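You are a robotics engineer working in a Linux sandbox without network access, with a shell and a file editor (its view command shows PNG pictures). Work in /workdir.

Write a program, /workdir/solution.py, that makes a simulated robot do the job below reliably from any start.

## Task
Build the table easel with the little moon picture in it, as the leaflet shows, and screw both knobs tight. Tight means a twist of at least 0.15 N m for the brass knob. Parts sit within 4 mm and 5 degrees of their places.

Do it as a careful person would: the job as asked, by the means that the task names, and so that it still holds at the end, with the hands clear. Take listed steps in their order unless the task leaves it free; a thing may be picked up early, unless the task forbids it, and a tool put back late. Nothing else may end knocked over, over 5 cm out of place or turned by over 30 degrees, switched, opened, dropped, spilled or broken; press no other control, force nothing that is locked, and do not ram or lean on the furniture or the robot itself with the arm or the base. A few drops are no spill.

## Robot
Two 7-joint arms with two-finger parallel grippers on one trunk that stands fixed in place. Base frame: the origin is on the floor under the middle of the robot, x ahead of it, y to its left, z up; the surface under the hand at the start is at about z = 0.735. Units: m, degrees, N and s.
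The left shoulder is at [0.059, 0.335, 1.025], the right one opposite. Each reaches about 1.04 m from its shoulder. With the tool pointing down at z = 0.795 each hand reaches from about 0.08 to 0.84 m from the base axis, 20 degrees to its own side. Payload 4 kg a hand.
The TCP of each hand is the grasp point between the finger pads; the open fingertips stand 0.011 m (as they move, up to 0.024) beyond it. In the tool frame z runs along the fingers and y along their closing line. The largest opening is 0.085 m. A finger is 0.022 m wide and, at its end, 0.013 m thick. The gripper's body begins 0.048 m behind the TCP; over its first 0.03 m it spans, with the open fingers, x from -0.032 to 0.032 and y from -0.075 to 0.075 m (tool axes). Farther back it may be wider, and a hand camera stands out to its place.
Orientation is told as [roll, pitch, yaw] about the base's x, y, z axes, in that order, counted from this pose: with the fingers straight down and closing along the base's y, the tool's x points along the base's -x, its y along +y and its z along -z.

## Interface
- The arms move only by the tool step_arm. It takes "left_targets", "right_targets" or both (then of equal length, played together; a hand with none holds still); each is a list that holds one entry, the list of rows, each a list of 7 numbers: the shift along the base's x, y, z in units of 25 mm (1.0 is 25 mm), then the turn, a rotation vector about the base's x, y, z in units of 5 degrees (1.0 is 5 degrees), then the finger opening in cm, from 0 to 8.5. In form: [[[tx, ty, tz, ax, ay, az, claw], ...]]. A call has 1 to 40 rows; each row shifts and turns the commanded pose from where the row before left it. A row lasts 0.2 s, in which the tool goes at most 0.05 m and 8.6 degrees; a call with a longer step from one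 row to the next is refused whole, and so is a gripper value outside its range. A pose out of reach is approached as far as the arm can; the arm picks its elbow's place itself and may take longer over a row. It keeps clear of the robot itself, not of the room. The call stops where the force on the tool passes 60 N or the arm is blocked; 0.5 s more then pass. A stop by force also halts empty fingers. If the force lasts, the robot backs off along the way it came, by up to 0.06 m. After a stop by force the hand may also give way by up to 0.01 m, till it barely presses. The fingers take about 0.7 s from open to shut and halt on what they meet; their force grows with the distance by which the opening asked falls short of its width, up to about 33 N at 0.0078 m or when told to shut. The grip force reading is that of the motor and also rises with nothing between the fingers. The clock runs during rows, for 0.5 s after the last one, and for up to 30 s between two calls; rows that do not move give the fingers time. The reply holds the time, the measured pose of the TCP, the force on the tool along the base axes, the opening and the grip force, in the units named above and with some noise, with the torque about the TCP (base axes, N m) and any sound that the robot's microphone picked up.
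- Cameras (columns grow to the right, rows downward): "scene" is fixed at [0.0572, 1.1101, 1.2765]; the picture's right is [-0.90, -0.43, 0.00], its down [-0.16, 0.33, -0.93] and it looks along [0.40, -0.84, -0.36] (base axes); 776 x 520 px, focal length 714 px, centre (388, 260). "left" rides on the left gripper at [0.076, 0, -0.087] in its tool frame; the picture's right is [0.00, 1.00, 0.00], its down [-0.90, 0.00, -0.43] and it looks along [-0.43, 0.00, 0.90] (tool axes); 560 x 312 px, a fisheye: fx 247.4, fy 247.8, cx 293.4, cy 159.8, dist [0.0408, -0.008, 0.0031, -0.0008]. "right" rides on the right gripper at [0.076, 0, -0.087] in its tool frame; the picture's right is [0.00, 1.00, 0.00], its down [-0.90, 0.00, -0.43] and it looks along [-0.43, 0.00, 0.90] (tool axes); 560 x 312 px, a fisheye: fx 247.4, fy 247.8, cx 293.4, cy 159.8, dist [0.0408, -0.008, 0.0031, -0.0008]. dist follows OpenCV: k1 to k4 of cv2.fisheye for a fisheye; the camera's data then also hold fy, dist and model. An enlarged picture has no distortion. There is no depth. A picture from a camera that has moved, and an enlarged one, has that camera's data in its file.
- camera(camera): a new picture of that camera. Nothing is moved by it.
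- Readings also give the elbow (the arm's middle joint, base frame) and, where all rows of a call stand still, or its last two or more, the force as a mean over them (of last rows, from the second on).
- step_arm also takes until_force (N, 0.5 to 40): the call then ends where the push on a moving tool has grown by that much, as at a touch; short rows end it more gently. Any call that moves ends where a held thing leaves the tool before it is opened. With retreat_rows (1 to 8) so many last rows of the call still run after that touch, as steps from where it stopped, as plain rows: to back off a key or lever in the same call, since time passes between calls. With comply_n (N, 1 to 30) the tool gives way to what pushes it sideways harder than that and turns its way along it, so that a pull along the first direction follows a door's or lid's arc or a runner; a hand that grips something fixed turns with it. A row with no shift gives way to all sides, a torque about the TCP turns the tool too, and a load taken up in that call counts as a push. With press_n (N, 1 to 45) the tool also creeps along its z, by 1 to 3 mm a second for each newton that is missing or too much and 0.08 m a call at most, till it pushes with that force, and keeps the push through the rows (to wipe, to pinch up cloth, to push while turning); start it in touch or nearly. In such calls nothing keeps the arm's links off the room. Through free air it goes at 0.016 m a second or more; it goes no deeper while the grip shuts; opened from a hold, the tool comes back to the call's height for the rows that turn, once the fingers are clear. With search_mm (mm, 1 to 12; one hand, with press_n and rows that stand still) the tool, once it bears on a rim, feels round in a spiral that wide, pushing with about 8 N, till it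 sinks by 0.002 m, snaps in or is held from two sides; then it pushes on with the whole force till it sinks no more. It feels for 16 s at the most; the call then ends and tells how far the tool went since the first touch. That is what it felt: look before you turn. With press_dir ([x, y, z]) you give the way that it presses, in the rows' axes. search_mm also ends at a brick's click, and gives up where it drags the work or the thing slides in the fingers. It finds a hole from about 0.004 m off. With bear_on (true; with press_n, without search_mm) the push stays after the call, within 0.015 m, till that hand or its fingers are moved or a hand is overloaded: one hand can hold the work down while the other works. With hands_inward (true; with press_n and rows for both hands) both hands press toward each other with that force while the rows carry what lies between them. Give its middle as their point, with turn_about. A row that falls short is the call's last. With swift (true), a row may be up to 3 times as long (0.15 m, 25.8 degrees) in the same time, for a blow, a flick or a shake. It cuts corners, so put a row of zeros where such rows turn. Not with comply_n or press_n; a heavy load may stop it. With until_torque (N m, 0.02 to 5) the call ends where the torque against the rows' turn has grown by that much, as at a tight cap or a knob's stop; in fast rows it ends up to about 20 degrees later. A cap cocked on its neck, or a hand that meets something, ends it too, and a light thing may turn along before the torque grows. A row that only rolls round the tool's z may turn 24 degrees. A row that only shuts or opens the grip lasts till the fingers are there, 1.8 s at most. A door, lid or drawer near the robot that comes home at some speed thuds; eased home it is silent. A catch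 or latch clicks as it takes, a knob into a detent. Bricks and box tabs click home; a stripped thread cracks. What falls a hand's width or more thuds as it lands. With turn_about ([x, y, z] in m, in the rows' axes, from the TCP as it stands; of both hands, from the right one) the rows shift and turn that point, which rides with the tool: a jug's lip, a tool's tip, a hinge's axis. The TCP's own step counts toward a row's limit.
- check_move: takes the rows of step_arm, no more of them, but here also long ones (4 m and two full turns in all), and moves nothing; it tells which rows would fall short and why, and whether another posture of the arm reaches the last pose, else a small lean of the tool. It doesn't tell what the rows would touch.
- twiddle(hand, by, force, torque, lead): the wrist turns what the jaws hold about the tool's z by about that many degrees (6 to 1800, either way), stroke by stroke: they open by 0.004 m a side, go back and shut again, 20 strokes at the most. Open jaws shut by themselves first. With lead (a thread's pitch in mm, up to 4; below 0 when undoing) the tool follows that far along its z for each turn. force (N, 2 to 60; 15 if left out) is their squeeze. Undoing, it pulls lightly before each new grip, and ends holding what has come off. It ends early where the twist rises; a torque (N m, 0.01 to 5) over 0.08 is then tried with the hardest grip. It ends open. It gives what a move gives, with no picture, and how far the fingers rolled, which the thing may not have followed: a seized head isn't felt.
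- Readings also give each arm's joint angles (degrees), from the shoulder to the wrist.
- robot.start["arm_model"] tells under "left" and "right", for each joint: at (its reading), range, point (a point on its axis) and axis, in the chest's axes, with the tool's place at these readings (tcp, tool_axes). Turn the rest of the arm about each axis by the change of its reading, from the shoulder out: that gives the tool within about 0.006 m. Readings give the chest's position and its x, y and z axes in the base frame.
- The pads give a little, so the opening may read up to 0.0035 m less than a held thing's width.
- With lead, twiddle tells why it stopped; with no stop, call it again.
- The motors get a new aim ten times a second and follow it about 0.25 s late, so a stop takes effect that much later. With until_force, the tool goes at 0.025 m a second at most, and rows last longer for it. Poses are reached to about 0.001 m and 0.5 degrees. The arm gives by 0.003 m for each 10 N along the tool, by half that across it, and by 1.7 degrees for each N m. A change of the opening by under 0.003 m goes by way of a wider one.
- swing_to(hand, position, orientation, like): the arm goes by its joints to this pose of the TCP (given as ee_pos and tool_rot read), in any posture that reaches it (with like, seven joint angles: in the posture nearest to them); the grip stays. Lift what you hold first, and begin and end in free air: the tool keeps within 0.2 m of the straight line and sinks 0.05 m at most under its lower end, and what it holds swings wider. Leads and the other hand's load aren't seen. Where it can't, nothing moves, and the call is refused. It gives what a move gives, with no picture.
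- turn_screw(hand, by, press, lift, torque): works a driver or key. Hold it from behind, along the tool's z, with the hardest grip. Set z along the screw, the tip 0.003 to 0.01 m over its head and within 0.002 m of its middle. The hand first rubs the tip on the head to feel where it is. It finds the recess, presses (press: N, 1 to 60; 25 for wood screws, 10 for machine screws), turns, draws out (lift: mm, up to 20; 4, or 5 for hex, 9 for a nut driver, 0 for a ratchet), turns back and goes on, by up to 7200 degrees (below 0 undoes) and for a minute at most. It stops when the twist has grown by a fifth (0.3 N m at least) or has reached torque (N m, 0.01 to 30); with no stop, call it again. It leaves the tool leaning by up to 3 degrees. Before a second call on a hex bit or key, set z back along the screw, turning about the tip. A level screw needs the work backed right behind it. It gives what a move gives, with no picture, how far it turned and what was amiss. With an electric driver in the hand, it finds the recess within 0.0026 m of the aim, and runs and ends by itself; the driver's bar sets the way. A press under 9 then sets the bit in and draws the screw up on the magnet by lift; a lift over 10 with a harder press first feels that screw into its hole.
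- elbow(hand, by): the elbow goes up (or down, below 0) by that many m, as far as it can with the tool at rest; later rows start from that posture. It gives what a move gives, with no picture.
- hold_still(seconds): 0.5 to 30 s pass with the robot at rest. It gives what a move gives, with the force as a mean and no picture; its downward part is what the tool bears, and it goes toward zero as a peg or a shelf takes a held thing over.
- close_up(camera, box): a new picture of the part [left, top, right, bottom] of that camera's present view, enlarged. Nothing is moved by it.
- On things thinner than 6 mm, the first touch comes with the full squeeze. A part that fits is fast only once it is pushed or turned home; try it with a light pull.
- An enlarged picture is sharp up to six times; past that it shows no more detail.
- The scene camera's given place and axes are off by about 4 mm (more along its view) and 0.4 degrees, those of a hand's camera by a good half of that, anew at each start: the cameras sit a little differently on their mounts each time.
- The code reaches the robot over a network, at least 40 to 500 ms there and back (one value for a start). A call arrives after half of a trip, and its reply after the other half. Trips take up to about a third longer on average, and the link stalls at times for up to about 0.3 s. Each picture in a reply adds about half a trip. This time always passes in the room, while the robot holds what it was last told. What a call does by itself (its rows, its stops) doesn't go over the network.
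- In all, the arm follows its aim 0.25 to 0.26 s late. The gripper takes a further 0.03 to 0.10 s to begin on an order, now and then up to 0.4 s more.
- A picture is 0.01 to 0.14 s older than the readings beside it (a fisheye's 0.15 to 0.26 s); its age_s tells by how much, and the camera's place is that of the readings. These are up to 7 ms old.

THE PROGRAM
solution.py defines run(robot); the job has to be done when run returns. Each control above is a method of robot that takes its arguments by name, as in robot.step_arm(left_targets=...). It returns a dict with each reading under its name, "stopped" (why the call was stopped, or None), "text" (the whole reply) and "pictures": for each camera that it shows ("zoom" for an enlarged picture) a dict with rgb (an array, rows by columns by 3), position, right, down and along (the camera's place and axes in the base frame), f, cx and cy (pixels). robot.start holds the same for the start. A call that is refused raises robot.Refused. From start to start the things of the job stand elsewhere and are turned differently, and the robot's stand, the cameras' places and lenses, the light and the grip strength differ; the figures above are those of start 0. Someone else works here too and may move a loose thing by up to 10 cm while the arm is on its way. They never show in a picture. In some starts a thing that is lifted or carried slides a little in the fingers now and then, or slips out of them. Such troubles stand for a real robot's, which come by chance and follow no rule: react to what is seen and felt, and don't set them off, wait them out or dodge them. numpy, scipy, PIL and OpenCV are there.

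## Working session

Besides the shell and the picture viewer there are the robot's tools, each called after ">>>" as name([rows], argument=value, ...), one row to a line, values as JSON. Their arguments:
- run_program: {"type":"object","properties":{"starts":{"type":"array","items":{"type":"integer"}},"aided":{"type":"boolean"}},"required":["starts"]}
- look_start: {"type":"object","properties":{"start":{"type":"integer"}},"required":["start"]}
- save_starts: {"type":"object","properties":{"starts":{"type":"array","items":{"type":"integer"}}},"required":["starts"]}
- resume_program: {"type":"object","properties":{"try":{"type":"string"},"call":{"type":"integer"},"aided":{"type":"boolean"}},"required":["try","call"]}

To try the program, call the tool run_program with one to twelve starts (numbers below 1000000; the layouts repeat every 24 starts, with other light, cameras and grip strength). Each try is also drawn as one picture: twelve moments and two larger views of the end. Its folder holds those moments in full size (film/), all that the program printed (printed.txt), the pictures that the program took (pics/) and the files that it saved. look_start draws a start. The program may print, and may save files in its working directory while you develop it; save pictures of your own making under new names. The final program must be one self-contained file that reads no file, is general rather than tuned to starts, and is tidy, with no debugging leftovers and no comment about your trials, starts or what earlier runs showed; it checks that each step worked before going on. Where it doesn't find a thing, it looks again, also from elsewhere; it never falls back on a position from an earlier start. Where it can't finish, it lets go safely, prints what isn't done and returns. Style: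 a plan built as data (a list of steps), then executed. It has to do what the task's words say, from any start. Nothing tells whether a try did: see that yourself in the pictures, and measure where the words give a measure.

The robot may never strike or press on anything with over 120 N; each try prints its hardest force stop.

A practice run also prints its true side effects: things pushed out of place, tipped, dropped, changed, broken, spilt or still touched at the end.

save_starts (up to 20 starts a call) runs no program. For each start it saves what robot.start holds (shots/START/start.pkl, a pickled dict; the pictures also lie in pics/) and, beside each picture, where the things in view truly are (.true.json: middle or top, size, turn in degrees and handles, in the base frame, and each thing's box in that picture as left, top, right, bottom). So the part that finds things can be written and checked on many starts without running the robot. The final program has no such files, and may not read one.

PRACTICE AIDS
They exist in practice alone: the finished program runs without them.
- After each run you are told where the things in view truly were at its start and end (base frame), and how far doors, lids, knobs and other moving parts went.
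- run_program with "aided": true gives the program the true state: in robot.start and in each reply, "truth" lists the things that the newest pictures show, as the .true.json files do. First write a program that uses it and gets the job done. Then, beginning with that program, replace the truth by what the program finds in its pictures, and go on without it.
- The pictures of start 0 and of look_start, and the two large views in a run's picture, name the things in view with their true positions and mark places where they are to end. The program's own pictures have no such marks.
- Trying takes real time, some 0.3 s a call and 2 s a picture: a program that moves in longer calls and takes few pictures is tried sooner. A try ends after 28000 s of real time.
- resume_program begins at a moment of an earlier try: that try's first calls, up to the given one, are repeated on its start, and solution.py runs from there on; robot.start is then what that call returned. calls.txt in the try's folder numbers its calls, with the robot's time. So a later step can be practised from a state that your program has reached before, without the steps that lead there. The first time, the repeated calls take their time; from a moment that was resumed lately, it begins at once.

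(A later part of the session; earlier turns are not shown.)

View /workdir/runs/010_start4/film.png

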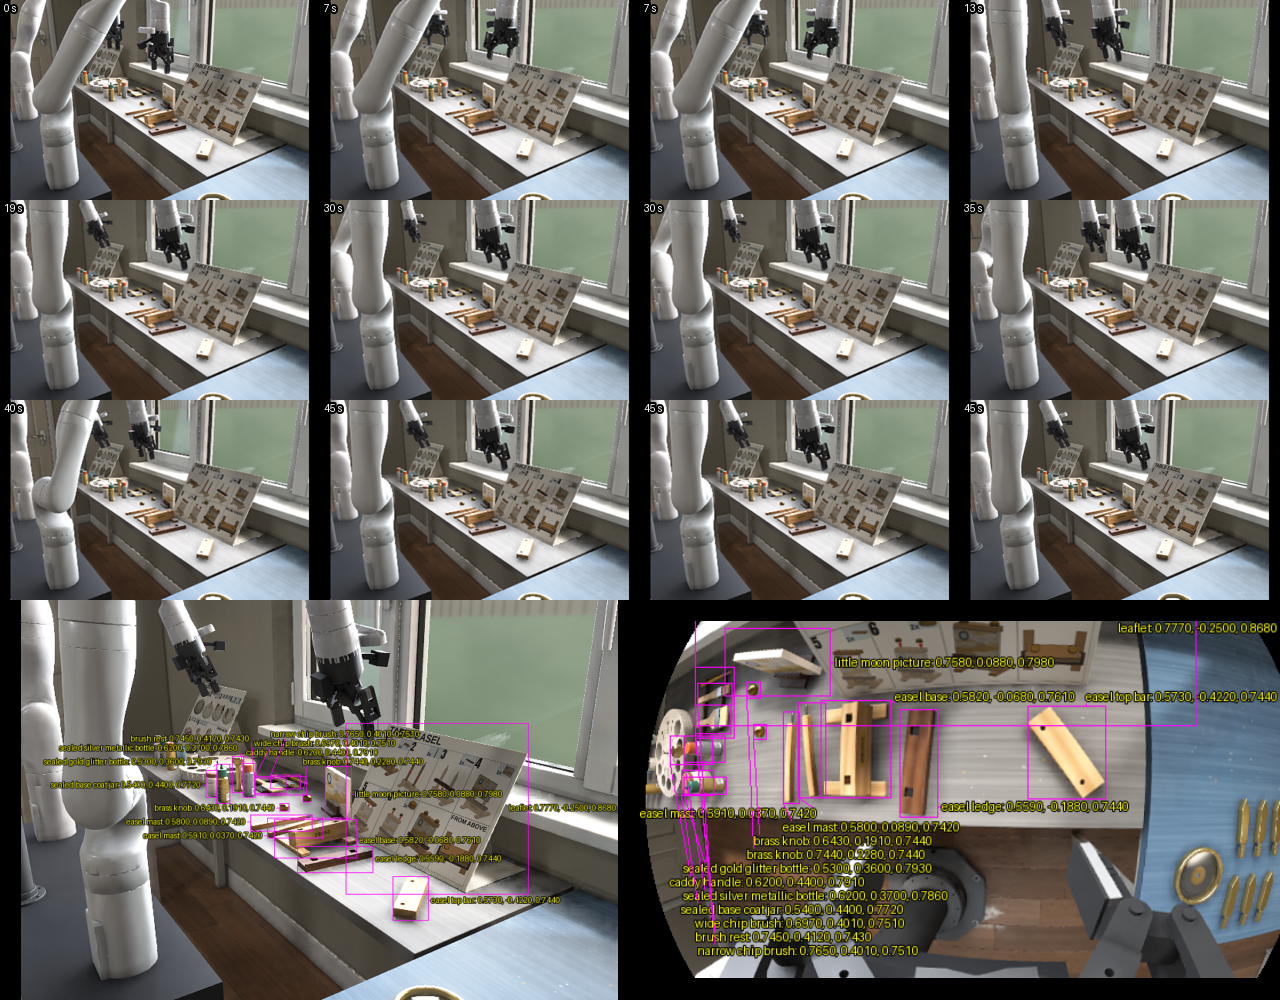

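```bash
cd /workdir/dev; export OMP_NUM_THREADS=1 OPENBLAS_NUM_THREADS=1; cat > rl.py <<'E'
"""load real-run logs"""
from lib import *
import lib,io
class U(pickle.Unpickler):
    def find_class(s,m,n): return lib.__dict__[n] if n in('Part','Arm','Workplace','Boxes','View','Grip','Move') else super().find_class(m,n)
    def persistent_load(s,p):
        if p[0]=='shape': return next(v for v in lib.__dict__.values() if isinstance(v,Shape) and v.name==p[1])
        if p[0]=='robot': return None
        return FITTINGS[p[1]].places[p[2]]
def rundir(r): return glob.glob(f'/workdir/runs/{r}')[0] if '_' in r else None
def checkpoint(r,n):
    k,state,start=U(open(f'/workdir/runs/{r}/cp{n}.pkl','rb')).load(); w=Workplace.__new__(Workplace); w.__dict__.update(state); w.start=start; return w
def records(r,name):
    out=[]
    with open(f'/workdir/runs/{r}/{name}.pkl','rb') as f:
        try:
            while True: out.append(pickle.load(f))
        except EOFError: return out
SH={v.name:v for v in lib.__dict__.values() if isinstance(v,Shape)}
def mkview(d,mount=None):
    g=d['given']; v=View(dict(rgb=cv2.imdecode(d['jpg'],1),position=g[:3,3],right=g[:3,0],down=g[:3,1],along=g[:3,2],f=d['focal'],cx=d['centre'][0]+.5,cy=d['centre'][1]+.5),d['mount'] if mount is None else mount,Boxes(*d['blockers'])); v.n=d['n']; v.arm=d['arm']; v.parts=d['parts']; return v
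def views(r): return {d['n']:d for d in records(r,'views')}
def fmt(pose): return '(%.1f %.1f %.1f | %.1f %.1f %.1f)' % (*(pose[:3, 3] * 1e3), *Rotation.from_matrix(pose[:3, :3]).as_euler('xyz', degrees=True))
E
cat > t1.py <<'E'
from rl import *
from why import why_follow
work=checkpoint('010_start4',12); print(work.edge,work.leaflet.poses[:,:3,3])
arm=work.arms[0]
for a in work.arms: print(a.joints,a.forward(a.joints)[2][3],a.forward(a.joints)[0][:3,3],a.pose[:3,3])
b=on_table(.5803,-.0838,0)
g=viewpoint(apply(b,BASE.middle),.24,0,15,180)
print([round(hand_boxes(OPEN).at(g).gap(o),3) for o in (work.room,TRUNK,work.arms[1].boxes())],arm.slack(g),why_follow(arm,arm.joints,glide(arm.pose,g)))
tr=arm.follow(arm.joints,glide(arm.pose,g)); print([[round(arm.link_boxes(t).gap(o),3) for o in (work.room,TRUNK,work.arms[1].boxes())] for t in tr])
E
python3 t1.py
```

```text
0.454295924965973 [[ 0.759 -0.25   0.865]
 [ 0.854 -0.249  0.866]
 [ 0.807 -0.249  0.82 ]
 [ 0.757 -0.25   0.776]]
[  1.9   4.3  10.7 101.9 -14.5  56.1  14. ] [0.093 0.335 1.444] [0.497 0.33  1.069] [0.497 0.331 1.07 ]
[-26.5   5.4 -20.3 101.2 -10.4  55.4   9.9] [ 0.091 -0.352  1.444] [ 0.496 -0.331  1.068] [ 0.496 -0.331  1.069]
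[0.05, 0.05, 0.05] 0.19659287055255648 None
[[0.05, 0.05, 0.05], [0.05, 0.05, 0.05], [0.05, 0.05, 0.05], [0.05, 0.05, 0.05], [0.05, 0.05, 0.05], [0.05, 0.05, 0.05], [0.05, np.float64(0.049), 0.05], [0.05, np.float64(0.04), 0.05], [0.05, np.float64(0.03), 0.05], [0.05, np.float64(0.019), 0.05], [0.05, np.float64(0.007), 0.05], [0.05, np.float64(-0.005), 0.05]]
```

```bash
cd /workdir; export OMP_NUM_THREADS=1 OPENBLAS_NUM_THREADS=1; python3 - <<'E'
import re
f='src/40_workplace.py'; s=open(f).read()
s=s.replace("TRUNK = Boxes.spans((-150, 130, -200, 200, 0, 1120))\n","").replace("self.room + TRUNK + ","self.room + ")
open(f,'w').write(s)
f='dev/why.py'; s=open(f).read(); s=s.replace("work.room,TRUNK,","work.room,"); open(f,'w').write(s)
E
cd dev; cat > kall.sh <<'E'
#!/bin/bash
export OMP_NUM_THREADS=1 OPENBLAS_NUM_THREADS=1
cd /workdir/dev; echo "${@:2}" | tr ' ' '\n' | xargs -P2 -I{} timeout 150 python3 $1 {} 2>&1 | cut -c1-330
E
chmod +x kall.sh; time ./kall.sh kin.py $(seq 0 19)
```

```text
0 FAIL the left arm has no clear way <mount/review/park/go> bas:L10/10*(13,10,107) mas:L11/87 sw1 t83 cpu4
1 FAIL the left arm has no clear way <mount/review/park/go> mas:L25/65 mas:L25/65 led:R0/10 sw4 t161 cpu14
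3 FAIL the left arm has no clear way <mount/review/park/go> mas:L0/100 mas:L25/75 sw2 t98 cpu13
4 FAIL the left arm has no clear way <mount/review/park/go> bas:R10/10*(-15,-12,0) mas:L11/78 sw0 t76 cpu3
5 FAIL there is no way to move the base <place_base/shift_part>  sw0 t21 cpu4
6 FAIL there is no way to move the base <place_base/shift_part>  sw0 t17 cpu3
7 FAIL the left arm has no clear way <mount/review/park/go> bas:L10/10*(31,-5,178) mas:L25/74 sw1 t85 cpu3
8 FAIL the left arm has no clear way <mount/review/park/go> bas:R10/10*(-17,22,18) mas:L25/55 mas:L0/80 sw1 t121 cpu13
9 FAIL the left arm has no clear way <mount/review/park/go> bas:R10/10*(0,-7,20) mas:L11/87 sw0 t78 cpu2
2 FAIL there is no way to mount the mast <mount> bas:L10/10*(-2,2,60) mas:L25/25*(-8,46,0) sw0 t66 cpu61
11 FAIL the left arm has no clear way <mount/review/park/go> mas:L25/75 sw0 t52 cpu1
12 FAIL the left arm has no clear way <mount/review/park/go> bas:L10/10*(-2,-12,177) mas:L25/74 sw1 t87 cpu3
10 FAIL the left arm has no clear way <mount/review/park/go> bas:L10/10*(4,1,169) mas:L11/87 sw1 t92 cpu8
14 FAIL the left arm has no clear way <mount/review/park/go> bas:L10/10*(0,-6,0) mas:L0/99 sw0 t76 cpu2
13 FAIL the left arm has no clear way <mount/review/park/go> bas:R10/10*(14,-1,177) mas:L11/87 sw1 t86 cpu4
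15 FAIL the left arm has no clear way <mount/review/park/go> bas:L10/10*(0,-8,180) mas:L25/74 sw1 t86 cpu3
16 FAIL the left arm has no clear way <mount/review/park/go> bas:L10/10*(8,-14,96) mas:L25/74 sw1 t82 cpu2
17 FAIL the left arm has no clear way <mount/review/park/go> mas:L11/78 sw0 t54 cpu2
19 FAIL the left arm has no clear way <mount/review/park/go> bas:R10/10*(16,8,169) mas:L11/87 sw0 t82 cpu3
18 FAIL the left arm has no clear way <mount/review/park/go> mas:L11/78 mas:L11/78 sw1 t94 cpu6
real	1m31.750s
user	2m58.144s
sys	0m2.392s
```

```bash
cd /workdir; python3 - <<'E'
f='src/30_arms.py'; s=open(f).read()
s=s.replace("""        self.limits = np.array(model['range'])
""","""        self.limits = np.array(model['range'], float)
        self.limits[5, 0] = LEAST_WRIST_BEND
""").replace("ARM_REACH = 0.727\n","ARM_REACH = 0.727\nLEAST_WRIST_BEND = 10\n")
open(f,'w').write(s)
E
cd dev; time ./kall.sh kin.py $(seq 0 19)
```

```text
1 FAIL the left arm has no clear way <mount/review/park/go> mas:L25/65 mas:L25/65 led:R0/10 sw4 t161 cpu11
0 FAIL the left arm has no clear way <mount/review/park/go> bas:L10/10*(13,10,107) mas:L11/78 mas:L11/87 sw3 t153 cpu15
3 FAIL the left camera has no clear view of the ledge <mount/insert/aim> mas:L11/78 mas:L25/65 led:R0/10 sw3 t141 cpu24
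4 FAIL the left arm has no clear way <mount/review/park/go> bas:R10/10*(-15,-12,0) mas:L0/90 sw0 t83 cpu5
5 FAIL there is no way to move the base <place_base/shift_part>  sw0 t21 cpu4
6 FAIL there is no way to move the base <place_base/shift_part>  sw0 t17 cpu5
7 FAIL the left camera has no clear view of the ledge <mount/insert/aim> bas:L10/10*(31,-5,178) mas:L25/65 mas:L25/65 led:R0/9 sw5 t189 cpu31
/tmp/all.py:772: UserWarning: Gimbal lock detected. Setting third angle to zero since it is not possible to uniquely determine all angles.
  reply = getattr(self.robot, control)(**arguments)
8 FAIL the left arm has no clear way <mount/review/park/go> bas:R10/10*(-17,22,18) mas:L25/55 mas:L10/90 sw1 t129 cpu28
9 FAIL there is no way to mount the mast <mount> bas:R10/10*(0,-7,20) mas:L11/78 mas:L0/0*(17,86,45) sw1 t126 cpu52
10 FAIL there is no way to mount the mast <mount> bas:L10/10*(4,1,169) mas:R10/109 mas:L0/0*(-32,5,0) sw3 t128 cpu29
11 FAIL the left camera has no clear view of the ledge <mount/insert/aim> mas:L25/65 mas:L25/65 led:R0/10 sw4 t146 cpu18
13 FAIL the left arm has no clear way <mount/review/park/go> bas:R10/10*(14,-1,177) mas:L11/87 sw1 t86 cpu3
14 FAIL the left arm has no clear way <mount/review/park/go> bas:L10/10*(0,-6,0) mas:L0/99 sw0 t84 cpu3
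12 FAIL the left camera has no clear view of the ledge <mount/insert/aim> bas:L10/10*(-2,-12,177) mas:L25/65 mas:L11/78 led:R0/9 sw5 t179 cpu26
15 FAIL the right camera has no clear view of the mast <mount/insert/aim> bas:L10/10*(0,-8,180) mas:L25/65 sw1 t77 cpu22
17 FAIL the left arm has no clear way <mount/review/park/go> mas:L11/78 sw0 t54 cpu2
16 FAIL the left arm has no clear way <mount/insert/go> bas:L10/10*(8,-14,96) mas:L25/65 mas:L10/109 sw2 t121 cpu10
19 FAIL the left arm has no clear way <mount/review/park/go> bas:R10/10*(16,8,169) mas:L11/87 sw0 t84 cpu3
18 FAIL the left arm has no clear way <mount/review/park/go> mas:L11/78 sw0 t56 cpu6
real	3m56.743s
user	7m45.743s
sys	0m2.147s
```

```bash
cd /workdir/dev; cat > why2.py <<'E'
from why import *
def ftool(p):
    sw,tw=swing_twist(p); return '(%d,%d,%d lean%d az%d tw%d)'%(*p[:3,3]*1e3,np.degrees(np.linalg.norm(sw)),heading(p[:3,2]),tw)
_go=Workplace.go
def go(self,arm,goal):
    try: return _go(self,arm,goal)
    except Trouble:
        print(' go',arm.name,arm.joints.round(),ftool(arm.pose),'->',ftool(goal),'other',ftool(self.other(arm).pose))
        old=G['rehearse']; seen=[]
        def reh(arm,joints,path,moving,ob,margin):
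            g=[moving.at(p).gap(ob,.02) for p in path]; k=int(np.argmin(g))
            if g[k]<margin: seen.append('hand%d/%d:%d'%(k,len(path),g[k]*1e3)+str([int(1e3*moving.at(path[k]).gap(o)) for o in(self.room,self.solids(arm),self.other(arm).boxes())]))
            else: seen.append(why_follow(arm,joints,path) or 'links'+str([int(1e3*min(arm.link_boxes(q).gap(o) for q in arm.follow(joints,path))) for o in(self.room,self.solids(arm),self.other(arm).boxes())]))
        G['rehearse']=reh; route(arm,arm.pose,arm.joints,goal,hand_boxes(arm.width)+self.load(arm),self.obstacles(arm)); G['rehearse']=old
        for x in seen[:6:]+seen[-2:]: print('      ',x)
        raise
Workplace.go=go
if __name__=='__main__':
    for s in map(int,sys.argv[1:]): sim(s)
E
./kall.sh why2.py 1 18 4
```

```text
 go left [ 69.  59.  12. 123. 117.  70. 163.] (536,35,866 lean78 az1 tw-167) -> (498,330,1068 lean21 az-22 tw-179) other (481,-129,941 lean66 az68 tw142)
       row 2/10 joint j=[ 61  41  13 135 128  57 169]
       row 2/17 joint j=[ 70  48  13 125 116  66 172]
       row 2/19 joint j=[ 70  47  13 125 116  66 173]
       row 2/23 joint j=[ 70  47  13 125 116  66 173]
       row 2/34 joint j=[ 70  47  13 125 116  66 173]
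       row 1/32 joint j=[ 69  53  13 125 117  68 168]
       row 2/70 joint j=[ 70  47  13 125 116  66 173]
       row 1/68 joint j=[ 69  53  13 125 117  68 168]
 go left [ 69.  59.  12. 123. 117.  70. 163.] (536,35,866 lean78 az1 tw-167) -> (536,35,1100 lean78 az1 tw-167) other (481,-129,941 lean66 az68 tw142)
       row 1/6 joint j=[ 69  53  13 125 117  68 168]
       row 1/8 joint j=[ 69  53  13 125 117  68 168]
       row 2/11 joint j=[ 70  47  13 125 116  66 173]
       row 1/14 joint j=[ 69  53  13 125 117  68 168]
       row 2/33 joint j=[ 70  47  13 125 116  66 173]
       row 1/30 joint j=[ 69  53  13 125 117  68 168]
       row 2/33 joint j=[ 70  47  13 125 116  66 173]
       row 1/30 joint j=[ 69  53  13 125 117  68 168]
18 FAIL the left arm has no clear way <mount/review/park/go/go> mas:L11/78 sw0 t56 cpu5
 go left [ -68.  -94. -107.   43.   -3.  104.  -97.] (238,-150,863 lean81 az37 tw-151) -> (348,330,1068 lean21 az-22 tw-179) other (426,-33,888 lean9 az-19 tw-109)
       hand0/14:-16[50, 50, -16]
       hand3/22:-69[50, 50, -69]
       hand2/24:-73[50, 50, -73]
       hand2/28:-72[50, 50, -72]
       hand2/40:-73[50, 50, -73]
       hand2/38:-72[50, 50, -72]
       hand2/69:-73[50, 50, -73]
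       hand2/67:-72[50, 50, -72]
 go left [ -68.  -94. -107.   43.   -3.  104.  -97.] (238,-150,863 lean81 az37 tw-151) -> (238,-150,1100 lean81 az37 tw-151) other (426,-33,888 lean9 az-19 tw-109)
1 FAIL the left arm has no clear way <mount/review/park/go/go> mas:L25/65 mas:L25/65 led:R0/10 sw4 t161 cpu11
 go left [103.  87.  54. 102.  87.  36. 168.] (537,-84,850 lean89 az0 tw-171) -> (498,330,1068 lean21 az-22 tw-179) other (494,21,1018 lean37 az-62 tw-146)
       hand3/12:-49[50, 50, -49]
       hand11/20:-74[50, 50, -74]
       hand12/22:-85[50, 50, -85]
       hand14/26:-105[50, 50, -105]
       hand12/38:-116[50, 50, -116]
       hand12/37:-103[50, 50, -103]
       hand12/72:-116[50, 50, -116]
       hand12/71:-103[50, 50, -103]
 go left [103.  87.  54. 102.  87.  36. 168.] (537,-84,850 lean89 az0 tw-171) -> (537,-84,1100 lean89 az0 tw-171) other (494,21,1018 lean37 az-62 tw-146)
4 FAIL the left arm has no clear way <mount/review/park/go/go> bas:R10/10*(-15,-12,0) mas:L0/90 sw0 t83 cpu4
```

```bash
cd /workdir; python3 - <<'E'
f='src/30_arms.py'; s=open(f).read()
s=s.replace("""        self.limits = np.array(model['range'], float)
        self.limits[5, 0] = LEAST_WRIST_BEND
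""","""        self.limits = np.array(model['range']) + (2, -2)
""").replace("LEAST_WRIST_BEND = 10\n","EASY_JOINTS = np.array([(-100, 100), (-35, 90), (-100, 100), (4, 136), (-140, 140), (18, 113), (-163, 163)])\n")
s=s.replace('''    def follow(self, joints, path):
        """The joint angles along a path, or None where the arm would not get through it well."""''','''    def follow(self, joints, path, limits=EASY_JOINTS):
        """The joint angles along a path, or None where the arm would not get through it within the limits."""''')
s=s.replace("""            beyond = np.maximum(self.limits[:, 0] + 2 - joints, joints - self.limits[:, 1] + 2)
            outward = (joints - before) * (joints - self.limits.mean(1)) > 0
            if (outward & (beyond > 0)).any() or np.abs(joints - before).max() > 35:
""","""            beyond = (joints < np.minimum(limits[:, 0], before)) | (joints > np.maximum(limits[:, 1], before))
            if beyond.any() or np.abs(joints - before).max() > 35:
""")
open(f,'w').write(s)

f='src/40_workplace.py'; s=open(f).read()
s=s.replace('''        found = route(arm, arm.pose, arm.joints, goal, moving, self.obstacles(arm))
        if found is None:
            raise Trouble(f'the {arm.name} arm has no clear way')
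        self.travel(arm, found[0])
''','''        obstacles = self.obstacles(arm)
        found = route(arm, arm.pose, arm.joints, goal, moving, obstacles) or detour(arm, goal, moving, obstacles)
        if found is None:
            raise Trouble(f'the {arm.name} arm has no clear way')
        self.travel(arm, found[0])
''')
s=s.replace('''            try:
                self.go(arm, arm.park)
            except Trouble:
                self.go(arm, arm.within_reach(shift(z=max(0.0, 1.1 - arm.pose[2, 3])) @ arm.pose))
            self.set_claw(arm, OPEN)
        if arm.posture is None:
            arm.posture = arm.joints
        if np.abs(wrap(arm.joints - arm.posture)).max() > 12 or distance(arm.pose, arm.park) > 0.01:
''','''            self.go(arm, arm.park)
        self.set_claw(arm, OPEN)
        if arm.posture is None:
            arm.posture = arm.joints
        if np.abs(arm.joints - arm.posture).max() > 20:
''')
s=s.replace('''                if arm.slack(pose) > 0.01:
''','''                if arm.slack(pose) > 0.01 and arm.side * (apply(pose, -WRIST_BACK * Z) - target)[1] > aside:
''').replace("like=None, keep_off=Boxes()):","like=None, keep_off=Boxes(), aside=-0.1):")
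a=s.index("def rehearse(")
s=s[:a]+'''def rehearse(arm, joints, path, moving, obstacles, margin, limits=EASY_JOINTS):
    """The joint angles at the end of a path, or None if the arm would not get through it clear."""
    if any(moving.at(pose).gap(obstacles, 0.02) < margin for pose in path):
        return None
    track = arm.follow(joints, path, limits)
    if track is None or any(arm.link_boxes(step).gap(obstacles, 0.02) < 0.005 for step in track[::-2]):
        return None
    return track[-1]


def margin_between(start, goal, moving, obstacles):
    """The clearance to keep on the way: the usual one, unless one end of the way has less."""
    return min(MARGIN, *(moving.at(pose).gap(obstacles) - MM for pose in (start, goal)))


def route(arm, start, joints, goal, moving, obstacles):
    """A plain, clear path from one pose to another, with the joint angles at its end, or None."""
    def raised(pose, height):
        return arm.within_reach(shift(z=max(0.0, height - pose[2, 3])) @ pose)

    def upright(pose):
        return arm.within_reach(frame(pose[:3, 3], (spin(Z, swing_twist(pose)[1]) @ DOWN)[:3, :3]))

    if moving.at(goal).gap(obstacles) < 0 or arm.slack(goal) < 0:
        return None
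    margin, top = margin_between(start, goal, moving, obstacles), max(start[2, 3], goal[2, 3])
    ways = [[goal]] + [[raised(start, top + more), raised(goal, top + more), goal] for more in (0, 0.05, 0.12)]
    for height in (max(top + 0.05, 0.95), 1.1):
        first, last = raised(start, height), raised(goal, height)
        ways.append([first, upright(first), upright(last), last, goal])
    for long_way, way in itertools.product((False, True), ways):
        path = []
        for a, b in zip([start, *way], way):
            if distance(a, b) > MM or angle_between(a, b) > 0.5 or b is goal:
                path += path[-1:] + glide(a, b, long_way and abs(wrap(swing_twist(a)[1] - swing_twist(b)[1])) > 1)
        end = rehearse(arm, joints, path, moving, obstacles, margin)
        if end is not None:
            return path, end
    return None


def detour(arm, goal, moving, obstacles, tries=500):
    """A clear path by way of random poses, using the joints' whole range; or None."""
    if moving.at(goal).gap(obstacles) < 0 or arm.slack(goal) < 0:
        return None
    dice, margin = np.random.default_rng(0), margin_between(arm.pose, goal, moving, obstacles)
    reached = [([arm.pose], arm.joints)]
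    for _ in range(tries):
        path, joints = reached[int(len(reached) * dice.random() ** 2)]
        swing, twist = swing_twist(path[-1])
        axes = rodrigues(swing * dice.random() ** 0.5) @ (spin(Z, twist + dice.normal(0, 50)) @ DOWN)[:3, :3]
        around = (path[-1] if dice.random() < 0.7 else goal)[:3, 3]
        leg = glide(path[-1], frame(around + dice.normal((0, 0.02 * arm.side, 0.06), 0.06), axes))
        joints = rehearse(arm, joints, leg, moving, obstacles, margin, arm.limits)
        if joints is not None:
            reached.append((path + leg + leg[-1:], joints))
            for long_way in (False, True):
                rest = glide(leg[-1], goal, long_way)
                end = rehearse(arm, joints, rest, moving, obstacles, margin, arm.limits)
                if end is not None:
                    return reached[-1][0][1:] + rest, end
    return None
'''
open(f,'w').write(s)

f='src/60_steps.py'; s=open(f).read()
s=s.replace("""    work.aim(watcher, subjects, 0.3, (40, 55, 70), lambda sight: 0.5 * abs(sight @ arm.pose[:3, 1]), keep_off=swept)
""","""    watch = dict(away=0.33, leans=(35, 50, 65), keep_off=swept, aside=0.12)
    work.aim(watcher, subjects, merit=lambda sight: 0.5 * abs(sight @ arm.pose[:3, 1]), **watch)
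""").replace("""    work.aim(watcher, subjects, 0.3, (40, 55, 70), lambda sight: -1.5 * abs(sight @ first), keep_off=swept)
""","""    work.aim(watcher, subjects, merit=lambda sight: -1.5 * abs(sight @ first), **watch)
""").replace("""        print(f'the {part.shape.name} is not plain to see in its place')
""","""        print(f'the {part.shape.name} is not plain to see in its place')
    work.park(watcher)
""")
open(f,'w').write(s)
f='dev/kin.py'; s=open(f).read()
s=s.replace("tr=a.follow(a.joints,[g])","tr=a.follow(a.joints,[g],a.limits)")
open(f,'w').write(s)
E
cd dev; time ./kall.sh kin.py $(seq 0 19)
```

```text
Still running in the background as job /tmp/bash_jobs.1000/07c9f8e168c8 (pid 2896).
```

```bash
cat /tmp/bash_jobs.1000/07c9f8e168c8/stdout
```

```text
1 FAIL there is no way to mount the mast <mount> mas:L25/65 mas:L0/0*(-23,8,0) sw2 t91 cpu19
0 FAIL there is no way to mount the mast <mount> bas:L10/10*(13,10,107) mas:L11/78 mas:L0/0*(-18,-24,0) sw0 t117 cpu24
3 FAIL there is no way to mount the mast <mount> mas:R0/90 mas:L0/0*(-28,-8,0) sw1 t98 cpu41
4 FAIL there is no way to mount the mast <mount> bas:R10/10*(-15,-12,0) mas:L25/74 mas:L0/0*(-13,24,0) sw1 t109 cpu38
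5 FAIL there is no way to move the base <place_base/shift_part>  sw0 t21 cpu4
6 FAIL there is no way to move the base <place_base/shift_part>  sw0 t19 cpu4
8 FAIL there is no way to mount the mast <mount> bas:R10/10*(-17,22,18) mas:L25/55 mas:L0/0*(22,13,0) sw1 t109 cpu22
10 FAIL there is no way to mount the mast <mount> bas:L10/10*(4,1,169) mas:L0/0*(-32,85,0) sw1 t72 cpu106
12 FAIL the right camera has no clear view of the mast <mount/insert/aim> bas:L10/10*(-2,-12,177) mas:L11/78 sw0 t67 cpu29
11 FAIL the right camera has no clear view of the picture <mount/insert/aim> mas:L25/65 mas:L25/65 led:R0/10 pic:L14/17 sw4 t198 cpu100
14 FAIL there is no way to move the picture holder <mount/bring_nearer/shift_part> bas:L10/10*(0,-6,0) mas:L11/87 mas:L11/78 led:R0/9 sw2 t200 cpu59
17 FAIL the right camera has no clear view of the picture <mount/insert/aim> mas:L11/78 mas:L11/78 led:R0/10 hol:R50/50*(-38,1,0) pic:L0/10 sw5 t228 cpu38
18 FAIL the left camera has no clear view of the ledge <mount/insert/aim> mas:L0/90 mas:L10/99 led:R0/10 sw1 t152 cpu35
19 FAIL there is no way to mount the mast <mount> bas:R10/10*(16,8,169) mas:L11/78 mas:L0/0*(-20,25,0) sw1 t121 cpu69
```

```bash
cd /workdir/dev; export OMP_NUM_THREADS=1 OPENBLAS_NUM_THREADS=1; cat > t2.py <<'E'
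from why2 import *
s=int(sys.argv[1])
r=Fake(pickle.load(open(f'/workdir/shots/{s}/start.pkl','rb'))); work=Workplace(r); setup(work,layout(s))
arm=work.arms[0]; print(arm.joints.round())
for e in (0.306,0.456,0.556):
  base=on_table(e+.11,0,90); lie=on_table(e+.135-.09,.15,0)@MAST.rest
  for gi in (0,2):
    grip=MOUNTING_GRIPS[MAST][gi]; picks=picking(lie,grip,.04)
    j=arm.follow(arm.joints,glide(arm.pose,picks[0])+picks[1:],arm.limits)
    print('e',e,'pick',ftool(picks[1]),j and j[-1].round(),round(arm.slack(picks[1]),3))
    if not j: continue
    for place in MASTS.places[:1]:
      for t in targets(MASTS,base,place):
        puts=placing(t,grip,MASTS.way); path=glide(picks[2],puts[0])+puts[1:]
        k=arm.follow(j[-1],path,arm.limits)
        print('     put',ftool(puts[2]),round(arm.slack(puts[2]),3),k and k[-2].round(), k and arm.forward(k[-2])[2][3])
E
python3 t2.py 1
```

```text
[-33. -16. -13. 119. -21.  62.  26.]
e 0.306 pick (454,150,763 lean24 az180 tw180) [  4.  54. -28.  81.  12.  72. -32.] 0.168
     put (404,-71,851 lean65 az85 tw-83) -0.034 None None
     put (425,-50,855 lean54 az180 tw0) -0.004 None None
     put (404,-28,851 lean65 az-85 tw83) 0.39 [-26.  73. -59. 127.  44. -15.  55.] [0.417 0.511 1.155]
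     put (383,-49,847 lean74 az0 tw180) 0.329 None None
e 0.306 pick (450,150,760 lean0 az0 tw180) [  7.  39. -27. 108.  27.  39. -49.] 0.29
     put (404,-68,848 lean89 az90 tw-80) -0.086 None None
     put (423,-50,851 lean79 az180 tw0) -0.056 None None
     put (404,-31,848 lean89 az-90 tw79) 0.334 None None
     put (386,-49,845 lean99 az0 tw179) 0.276 [ 133.  108.   65.  108.   31.   32. -148.] [-0.206  0.034  0.888]
e 0.456 pick (604,150,763 lean24 az180 tw180) None 0.025
e 0.456 pick (601,150,760 lean0 az0 tw180) [  6.  52. -23.  77.  22.  55. -34.] 0.151
     put (554,-68,848 lean89 az90 tw-80) -0.16 None None
     put (573,-50,851 lean79 az180 tw0) -0.187 None None
     put (554,-31,848 lean89 az-90 tw79) 0.197 [-31. 120. -96.  88.  36.  36.  93.] [0.368 0.53  0.819]
     put (536,-49,845 lean99 az0 tw179) 0.245 None None
e 0.556 pick (704,150,763 lean24 az180 tw180) None -0.072
e 0.556 pick (701,150,760 lean0 az0 tw180) [  8.  64. -21.  48.  20.  71. -25.] 0.056
     put (654,-68,848 lean89 az90 tw-80) -0.22 None None
     put (673,-50,851 lean79 az180 tw0) -0.278 None None
     put (654,-31,848 lean89 az-90 tw79) 0.102 [-22. 112. -95.  63.  17.  48. 107.] [0.42  0.486 0.873]
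     put (636,-49,845 lean99 az0 tw179) 0.2 None None
```

```bash
cd /workdir; cat src/*.py > solution.py; cat >> solution.py <<'E'

import time
def run(robot):
    np.set_printoptions(suppress=True, linewidth=200, precision=2)
    work = Workplace(robot); arm = work.arms[0]
    def show(tag, pred=None):
        print(tag, 't%.1f real%.0f' % (last['clock'], time.time() - t0), arm.joints.round(), 'elbow', np.round(last['left_elbow'], 2), 'pred', None if pred is None else pred[-1].round(), last['stopped'] or '')
    def go(goal, tag):
        nonlocal last
        path = glide(arm.pose, goal); pred = arm.follow(arm.joints, path, arm.limits * 2)
        last = work.order('step_arm', left_targets=[arm.rows(path + path[-1:])]); show(tag, pred)
    t0 = time.time(); last = None
    work.order('step_arm', right_targets=[work.arms[1].rows(glide(work.arms[1].pose, shift(.45, -.4, 1.1) @ DOWN))])
    up = shift(.55, .15, 1.0) @ spin(Z, 100) @ DOWN; go(up, 'a')
    up = shift(.55, .15, 1.0) @ spin(Z, 180) @ DOWN; go(up, 'b')
    side = lambda l: shift(.55, 0, 1.02) @ spin(Z, 90) @ spin(Y, l) @ DOWN
    go(side(0), 'c'); go(side(40), 'd'); go(side(80), 'e')
    last = work.order('elbow', hand='left', by=0.5); show('elbow'); print(last['text'][-200:]); print(arm.pose[:3, 3] * 1e3)
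    good = arm.joints
    print(robot.check_move(left_targets=[arm.rows(glide(arm.pose, shift(x=.5) @ arm.pose))])['text'])
    print(robot.check_move(left_targets=[arm.rows(glide(arm.pose, shift(z=.05) @ arm.pose))])['text'])
    go(shift(z=.1) @ arm.pose, 'f'); go(side(0), 'g')
    last = work.order('elbow', hand='left', by=0.5); show('elbow')
    go(up, 'h')
    turn = Rotation.from_matrix((side(80) @ DOWN)[:3, :3]).as_euler('xyz', degrees=True)
    last = work.order('swing_to', hand='left', position=side(80)[:3, 3].tolist(), orientation=turn.tolist(), like=good.tolist()); show('swing'); print(last['text'][-200:]); print(arm.pose[:3, 3] * 1e3, angle_between(arm.pose, side(80)))
    like = good + (0, 0, 20, 0, 0, 0, 0)
    last = work.order('swing_to', hand='left', position=side(80)[:3, 3].tolist(), orientation=turn.tolist(), like=like.tolist()); show('swing2')
    go(shift(y=.1) @ arm.pose, 'i')
E
```

```text
(no output)
```

>>> run_program(starts=[1], aided=true)

```text
start 1: the program crashed; ended at 17 s after 7 calls; force stops 0; side effects: none; picture: runs/011_start1/film.png
truly, at the start (base frame, m): easel base middle [0.403, -0.025, 0.761], turned 71.0 degrees; easel mast middle [0.443, 0.101, 0.742], turned -92.0 degrees; easel mast middle [0.471, 0.151, 0.742], turned -92.0 degrees; easel ledge middle [0.424, -0.192, 0.744], turned -19.0 degrees; easel top bar middle [0.409, -0.34, 0.744], turned -32.0 degrees; little moon picture middle [0.657, 0.184, 0.798], turned -102.0 degrees; brass knob middle [0.511, 0.314, 0.744], turned 115.0 degrees; brass knob middle [0.37, 0.206, 0.744], turned 175.0 degrees; leaflet middle [0.627, -0.2, 0.868], turned -90.0 degrees; picture holder middle [0.657, 0.184, 0.75], turned -102.0 degrees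; sealed silver metallic bottle middle [0.47, 0.42, 0.786], turned -90.0 degrees; sealed gold glitter bottle middle [0.38, 0.41, 0.793], turned -90.0 degrees; wide chip brush middle [0.547, 0.451, 0.751], turned 0.0 degrees; caddy handle middle [0.47, 0.49, 0.791], turned 90.0 degrees; narrow chip brush middle [0.615, 0.451, 0.751], turned 0.0 degrees; brush rest middle [0.595, 0.461, 0.743], turned -90.0 degrees
truly, at the end (base frame, m): easel base middle [0.403, -0.025, 0.761], turned 71.0 degrees; easel mast middle [0.443, 0.101, 0.742], turned -92.0 degrees; easel mast middle [0.471, 0.151, 0.742], turned -92.0 degrees; easel ledge middle [0.424, -0.192, 0.744], turned -19.0 degrees; easel top bar middle [0.409, -0.34, 0.744], turned -32.0 degrees; little moon picture middle [0.657, 0.184, 0.798], turned -102.0 degrees; brass knob middle [0.511, 0.314, 0.744], turned 115.0 degrees; brass knob middle [0.37, 0.206, 0.744], turned 175.0 degrees; leaflet middle [0.627, -0.2, 0.868], turned -90.0 degrees; picture holder middle [0.657, 0.184, 0.75], turned -102.0 degrees
a t6.3 real4 [ -2.  37. -41.  72.  24.  80.  42.] elbow [0.31 0.35 1.36] pred [ -2.  37. -42.  72.  24.  80.  42.] 
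b t9.3 real6 [  9.  33. -21.  72.  12.  78. -29.] elbow [0.29 0.3  1.38] pred [  8.  33. -22.  72.  12.  77. -29.] 
c t12.6 real8 [ 19.  46. -39.  50.  27.  91.  42.] elbow [0.34 0.24 1.32] pred [ 19.  46. -39.  50.  27.  91.  42.] 
d t14.5 real10 [-17.  46. -62.  81.   6.  51.  59.] elbow [0.34 0.43 1.33] pred [-17.  45. -61.  81.   5.  51.  60.] 
e t16.6 real12 [-35.  80. -84.  96.  -0.  30.  86.] elbow [0.39 0.58 1.1 ] pred [-35.  80. -84.  96.  -0.  30.  85.] 
Traceback (most recent call last):
  File "solution.py", line 1483, in run
    last = work.order('elbow', hand='left', by=0.5); show('elbow'); print(last['text'][-200:]); print(arm.pose[:3, 3] * 1e3)
  File "solution.py", line 770, in order
    reply = getattr(self.robot, control)(**arguments)
Refused: 0.5 is not a number from -0.4 to 0.4
```

```bash
cd /workdir; sed -i "s/by=0.5)/by=0.4)/" solution.py
```

```text
(no output)
```

>>> run_program(starts=[1], aided=true)

```text
start 1: the program ran to its end; ended at 40 s after 16 calls; force stops 0; side effects: none; picture: runs/012_start1/film.png
truly, at the start (base frame, m): easel base middle [0.403, -0.025, 0.761], turned 71.0 degrees; easel mast middle [0.443, 0.101, 0.742], turned -92.0 degrees; easel mast middle [0.471, 0.151, 0.742], turned -92.0 degrees; easel ledge middle [0.424, -0.192, 0.744], turned -19.0 degrees; easel top bar middle [0.409, -0.34, 0.744], turned -32.0 degrees; little moon picture middle [0.657, 0.184, 0.798], turned -102.0 degrees; brass knob middle [0.511, 0.314, 0.744], turned 115.0 degrees; brass knob middle [0.37, 0.206, 0.744], turned 175.0 degrees; leaflet middle [0.627, -0.2, 0.868], turned -90.0 degrees; picture holder middle [0.657, 0.184, 0.75], turned -102.0 degrees; sealed silver metallic bottle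 middle [0.47, 0.42, 0.786], turned -90.0 degrees; sealed gold glitter bottle middle [0.38, 0.41, 0.793], turned -90.0 degrees; wide chip brush middle [0.547, 0.451, 0.751], turned 0.0 degrees; caddy handle middle [0.47, 0.49, 0.791], turned 90.0 degrees; narrow chip brush middle [0.615, 0.451, 0.751], turned 0.0 degrees; brush rest middle [0.595, 0.461, 0.743], turned -90.0 degrees
truly, at the end (base frame, m): easel base middle [0.403, -0.025, 0.761], turned 71.0 degrees; easel mast middle [0.443, 0.101, 0.742], turned -92.0 degrees; easel mast middle [0.471, 0.151, 0.742], turned -92.0 degrees; easel ledge middle [0.424, -0.192, 0.744], turned -19.0 degrees; easel top bar middle [0.409, -0.34, 0.744], turned -32.0 degrees; little moon picture middle [0.657, 0.184, 0.798], turned -102.0 degrees; brass knob middle [0.511, 0.314, 0.744], turned 115.0 degrees; brass knob middle [0.37, 0.206, 0.744], turned 175.0 degrees; picture holder middle [0.657, 0.184, 0.75], turned -102.0 degrees; leaflet middle [0.627, -0.2, 0.868], turned -90.0 degrees; sealed silver metallic bottle middle [0.47, 0.42, 0.786], turned -90.0 degrees; wide chip brush middle [0.547, 0.451, 0.751], turned 0.0 degrees; sealed gold glitter bottle middle [0.38, 0.41, 0.793], turned -90.0 degrees; narrow chip brush middle [0.615, 0.451, 0.751], turned 0.0 degrees
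a t5.5 real4 [ -1.  37. -41.  72.  24.  80.  42.] elbow [0.31 0.34 1.36] pred [ -2.  37. -42.  72.  24.  80.  42.] 
b t8.6 real7 [  8.  33. -22.  72.  12.  77. -29.] elbow [0.28 0.31 1.38] pred [  8.  33. -22.  72.  12.  77. -29.] 
c t11.9 real9 [ 19.  46. -41.  50.  28.  91.  41.] elbow [0.35 0.24 1.32] pred [ 19.  46. -40.  50.  28.  91.  41.] 
d t14.0 real11 [-17.  46. -63.  81.   6.  51.  59.] elbow [0.34 0.43 1.32] pred [-17.  46. -63.  81.   7.  51.  58.] 
e t15.8 real12 [-35.  80. -84.  96.  -0.  30.  85.] elbow [0.39 0.58 1.11] pred [-35.  80. -84.  96.  -0.  30.  86.] 
elbow t20.1 real14 [ -6.  46. -15.  97. -80.  71. 140.] elbow [0.36 0.37 1.32] pred None 
oint angles: [-48.6, 18.0, -53.2, 82.5, 14.4, 86.6, 175.9]
right_elbow: [0.1359, -0.4279, 1.4248]
chest position: [-0.0001, 0.0, 1.0248]
chest axes: [[1.0, 0.0, 0.0], [0.0, 1.0, 0.0], [0.0, 0.0, 1.0]]
[ 550.7    0.  1019.7]
left hand would fall short: row 7, 8, 9, 10, 11, 12, 13 (row 7: joint 4 at its end (1 is at the shoulder); short by 0.026 m and 0.0 degrees; no clear posture reaches the last pose from here)
every row is in reach
f t21.9 real17 [ -6.  36. -14.  92. -78.  75. 126.] elbow [0.31 0.36 1.37] pred [ -7.  37. -15.  92. -78.  74. 126.] 
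g t24.7 real18 [38. 41. 11. 51. -8. 88. 60.] elbow [0.28 0.16 1.34] pred [39. 41. 13. 51. -8. 88. 61.] 
elbow t25.7 real19 [38. 41. 11. 51. -8. 88. 60.] elbow [0.28 0.16 1.34] pred None 
h t29.0 real22 [ 39.  34.  34.  74. -18.  79.  -6.] elbow [0.25 0.19 1.37] pred [ 38.  33.  33.  74. -17.  78.  -6.] 
swing t37.4 real26 [ -6.  46. -14.  97. -80.  72. 140.] elbow [0.36 0.37 1.32] pred None 
oint angles: [-48.6, 18.0, -53.2, 82.5, 14.4, 86.6, 175.9]
right_elbow: [0.1359, -0.4279, 1.4248]
chest position: [-0.0001, 0.0, 1.0248]
chest axes: [[1.0, 0.0, 0.0], [0.0, 1.0, 0.0], [0.0, 0.0, 1.0]]
[ 550.4    0.1 1019.9] 0.287955511637785
swing2 t38.7 real28 [  1.  45.  -4.  97. -85.  78. 141.] elbow [0.36 0.33 1.32] pred None 
i t40.2 real29 [ -9.  46.  -1.  96. -77.  87. 142.] elbow [0.35 0.38 1.32] pred [ -9.  45.  -0.  96. -77.  87. 142.]
```

```bash
cd /workdir; python3 - <<'E'
f='src/10_geometry.py'; s=open(f).read()
s=s.replace('''def wrap(angle):''','''def cross(a, b):
    return a[..., [1, 2, 0]] * b[..., [2, 0, 1]] - a[..., [2, 0, 1]] * b[..., [1, 2, 0]]


def wrap(angle):''')
s=s.replace("    return Rotation.from_matrix(matrix[:3, :3]).as_rotvec()","    return Rotation.from_matrix(matrix[:3, :3]).as_rotvec()")
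s=s.replace('''    return np.degrees(np.linalg.norm(rotation_vector(inverse(a) @ b)))''','''    return np.degrees(np.arccos(np.clip(((a[:3, :3] * b[:3, :3]).sum() - 1) / 2, -1, 1)))''')
s=s.replace("np.cross(a[:, :, None], b[:, None])","cross(a[:, :, None], b[:, None])")
open(f,'w').write(s)

f='src/30_arms.py'; s=open(f).read()
s=s.replace("ARM_REACH = 0.727\n","UPPER_ARM, FOREARM = 0.421, 0.314\nARM_REACH = 0.727\nMOST_DROOP, LEAST_DROOP = 28, 12\n")
s=s.replace("axis = np.cross(-Z, pose[:3, 2])","axis = cross(-Z, pose[:3, 2])")
a=s.index("    def forward(self"); b=s.index("    def slack(self")
s=s[:a]+'''    def forward(self, joints):
        """The tool's pose, and each joint's axis and place."""
        angles = np.radians(joints - self.zero)[:, None, None]
        turns = np.eye(4) + np.sin(angles) * self.screws + (1 - np.cos(angles)) * (self.screws @ self.screws)
        chain = np.array(list(itertools.accumulate(turns, np.matmul)))
        axes, points = ((chain[:, :3, :3] @ part[..., None])[..., 0] for part in (self.axes, self.points))
        return chain[-1] @ self.tool, axes, points + chain[:, :3, 3]

    def step(self, joints, goal, spare=0.0):
        """The least change of the joints that takes the tool to a pose nearby, plus a swing of the elbow."""
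        for share in (0.5, 1.0, 1.0):
            pose, axes, points = self.forward(joints)
            error = np.r_[goal[:3, 3] - pose[:3, 3], cv2.Rodrigues(goal[:3, :3] @ pose[:3, :3].T)[0].ravel()]
            jacobian = np.hstack([cross(axes, pose[:3, 3] - points), axes]).T
            joints = joints + spare + np.degrees(np.linalg.solve(jacobian @ jacobian.T + 1e-4 * np.eye(6),
                                                                 error * share) @ jacobian)
            spare = 0.0
        return joints

    def droop(self, joints):
        """How far the elbow is turned from its highest place about the line from shoulder to wrist."""
        points = self.forward(joints)[2]
        along, elbow = unit(points[5] - self.shoulder), points[3] - self.shoulder
        level = unit(cross(along, Z))
        return abs(heading((elbow @ cross(level, along), elbow @ level)))

    def lifted(self, joints):
        """The joint angles after the elbow has been raised with the tool at rest."""
        goal = self.forward(joints)[0]
        for _ in range(20):
            _, axes, points = self.forward(joints)
            spare = 8 * np.linalg.svd(np.hstack([cross(axes, goal[:3, 3] - points), axes]).T)[2][-1]
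            joints = self.step(joints, goal, min(spare, -spare, key=lambda way: self.droop(joints + way)))
            if self.droop(joints) < LEAST_DROOP + 3:
                break
        return joints

    def follow(self, joints, path, limits=EASY_JOINTS):
        """The joint angles along a path, or None where the arm would not get through it within the limits."""
        track = []
        for goal in path:
            before, joints = joints, self.step(joints, goal)
            if self.slack(goal) < 0 or np.abs(joints - before).max() > 35:
                return None
            if self.droop(joints) > MOST_DROOP:
                joints = self.lifted(joints)
            if ((joints < np.minimum(limits[:, 0], before)) | (joints > np.maximum(limits[:, 1], before))).any():
                return None
            track.append(joints)
        return track

    def bends(self, pose):
        """The last four joint angles at a pose within reach, with the elbow at its highest."""
        tool = pose[:3, 2]
        reach = pose[:3, 3] - WRIST_BACK * tool - self.shoulder
        length, level = np.linalg.norm(reach), unit(cross(Z, reach))
        at_elbow = np.arccos(np.clip((length ** 2 - UPPER_ARM ** 2 - FOREARM ** 2) / (2 * UPPER_ARM * FOREARM), -1, 1))
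        forearm = rodrigues(level * np.arcsin(UPPER_ARM * np.sin(at_elbow) / length)) @ reach / length
        if UPPER_ARM ** 2 > length ** 2 + FOREARM ** 2:
            forearm = 2 * (forearm - reach * (forearm @ reach) / length ** 2) - forearm
        hinge = unit(cross(forearm, tool))
        return np.array([np.degrees(at_elbow), heading((hinge @ level, -tool @ level)),
                         np.degrees(np.arccos(np.clip(forearm @ tool, -1, 1))),
                         heading((-hinge @ pose[:3, 1], -hinge @ pose[:3, 0]))])

    def strain(self, pose):
        """A cost for poses near the ends of the joints' ranges or of the reach; infinite beyond them."""
        bends, slack = self.bends(pose), self.slack(pose)
        spare = np.minimum(bends - EASY_JOINTS[3:, 0], EASY_JOINTS[3:, 1] - bends)
        if slack < 0.004 or spare.min() < 2:
            return np.inf
        return 0.004 / (slack + 0.01) + (1.5 / (spare[1:] + 3)).sum() + 0.15 * (1 + pose[2, 2])

'''+s[b:]
s=s.replace("""        self.shoulder = self.points[1]
""","""        self.screws = np.zeros((7, 4, 4))
        self.screws[:, :3, :3] = cross(np.eye(3), self.axes[:, None])
        self.screws[:, :3, 3] = cross(self.points, self.axes)
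        self.shoulder = self.points[1]
""").replace("across = unit(np.cross(along, Z + 0.01 * X))","across = unit(cross(along, Z + 0.01 * X))").replace("np.cross(along, across)","cross(along, across)")
open(f,'w').write(s)
E
cd dev; export OMP_NUM_THREADS=1; cat > t3.py <<'E'
from lib import *
st=pickle.load(open('/workdir/shots/1/start.pkl','rb'))
for n in('left','right'):
  arm=Arm(n,st); print(arm.forward(arm.joints)[0][:3,3],arm.pose[:3,3])
  for j in ([-35,80,-84,96,0,30,86],[0,46,0,97,-80,71,140],[20,30,0,130,30,60,-100],[-20,50,0,20,100,100,30],[-31,120,-96,88,36,36,93]):
    j=np.array(j,float); t=time.time(); k=arm.lifted(j) if arm.droop(j)>20 else j; t=time.time()-t
    print(j,round(arm.droop(j)),'->',k.round(),round(arm.droop(k)),arm.bends(arm.forward(j)[0]).round(),round(t*1e3))
t=time.time(); arm.follow(arm.joints,[arm.pose]*100); print((time.time()-t)*10,'ms/row')
E
python3 t3.py
```

```text
[0.501 0.211 1.001] [0.501 0.211 1.   ]
[-35.  80. -84.  96.   0.  30.  86.] 80 -> [ -9.  47. -19.  97. -78.  68. 141.] 15 [ 97.  86.  79. 142.] 34
[  0.  46.   0.  97. -80.  71. 140.] 1 -> [  0.  46.   0.  97. -80.  71. 140.] 1 [ 96.  80.  71. 140.] 0
[  20.   30.    0.  130.   30.   60. -100.] 1 -> [  20.   30.    0.  130.   30.   60. -100.] 1 [ 129.  -26.   61. -100.] 0
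[-20.  50.   0.  20. 100. 100.  30.] 3 -> [-20.  50.   0.  20. 100. 100.  30.] 3 [  20. -100.  101.   30.] 0
[-31. 120. -96.  88.  36.  36.  93.] 113 -> [-15.  80. -35.  89. -72.  59. 170.] 38 [ 89.  96.  88. 172.] 42
[ 0.518 -0.161  1.032] [ 0.519 -0.161  1.032]
[-35.  80. -84.  96.   0.  30.  86.] 80 -> [ -9.  47. -19.  97. -78.  68. 141.] 15 [  97.  -86.   79. -142.] 40
[  0.  46.   0.  97. -80.  71. 140.] 1 -> [  0.  46.   0.  97. -80.  71. 140.] 1 [  97.  -80.   71. -140.] 0
[  20.   30.    0.  130.   30.   60. -100.] 1 -> [  20.   30.    0.  130.   30.   60. -100.] 1 [130.  26.  60. 100.] 0
[-20.  50.   0.  20. 100. 100.  30.] 3 -> [-20.  50.   0.  20. 100. 100.  30.] 3 [ 21. 100. 101. -30.] 0
[-31. 120. -96.  88.  36.  36.  93.] 113 -> [-15.  80. -35.  89. -72.  59. 170.] 38 [  89.  -96.   88. -173.] 42
1.3077068328857422 ms/row
```

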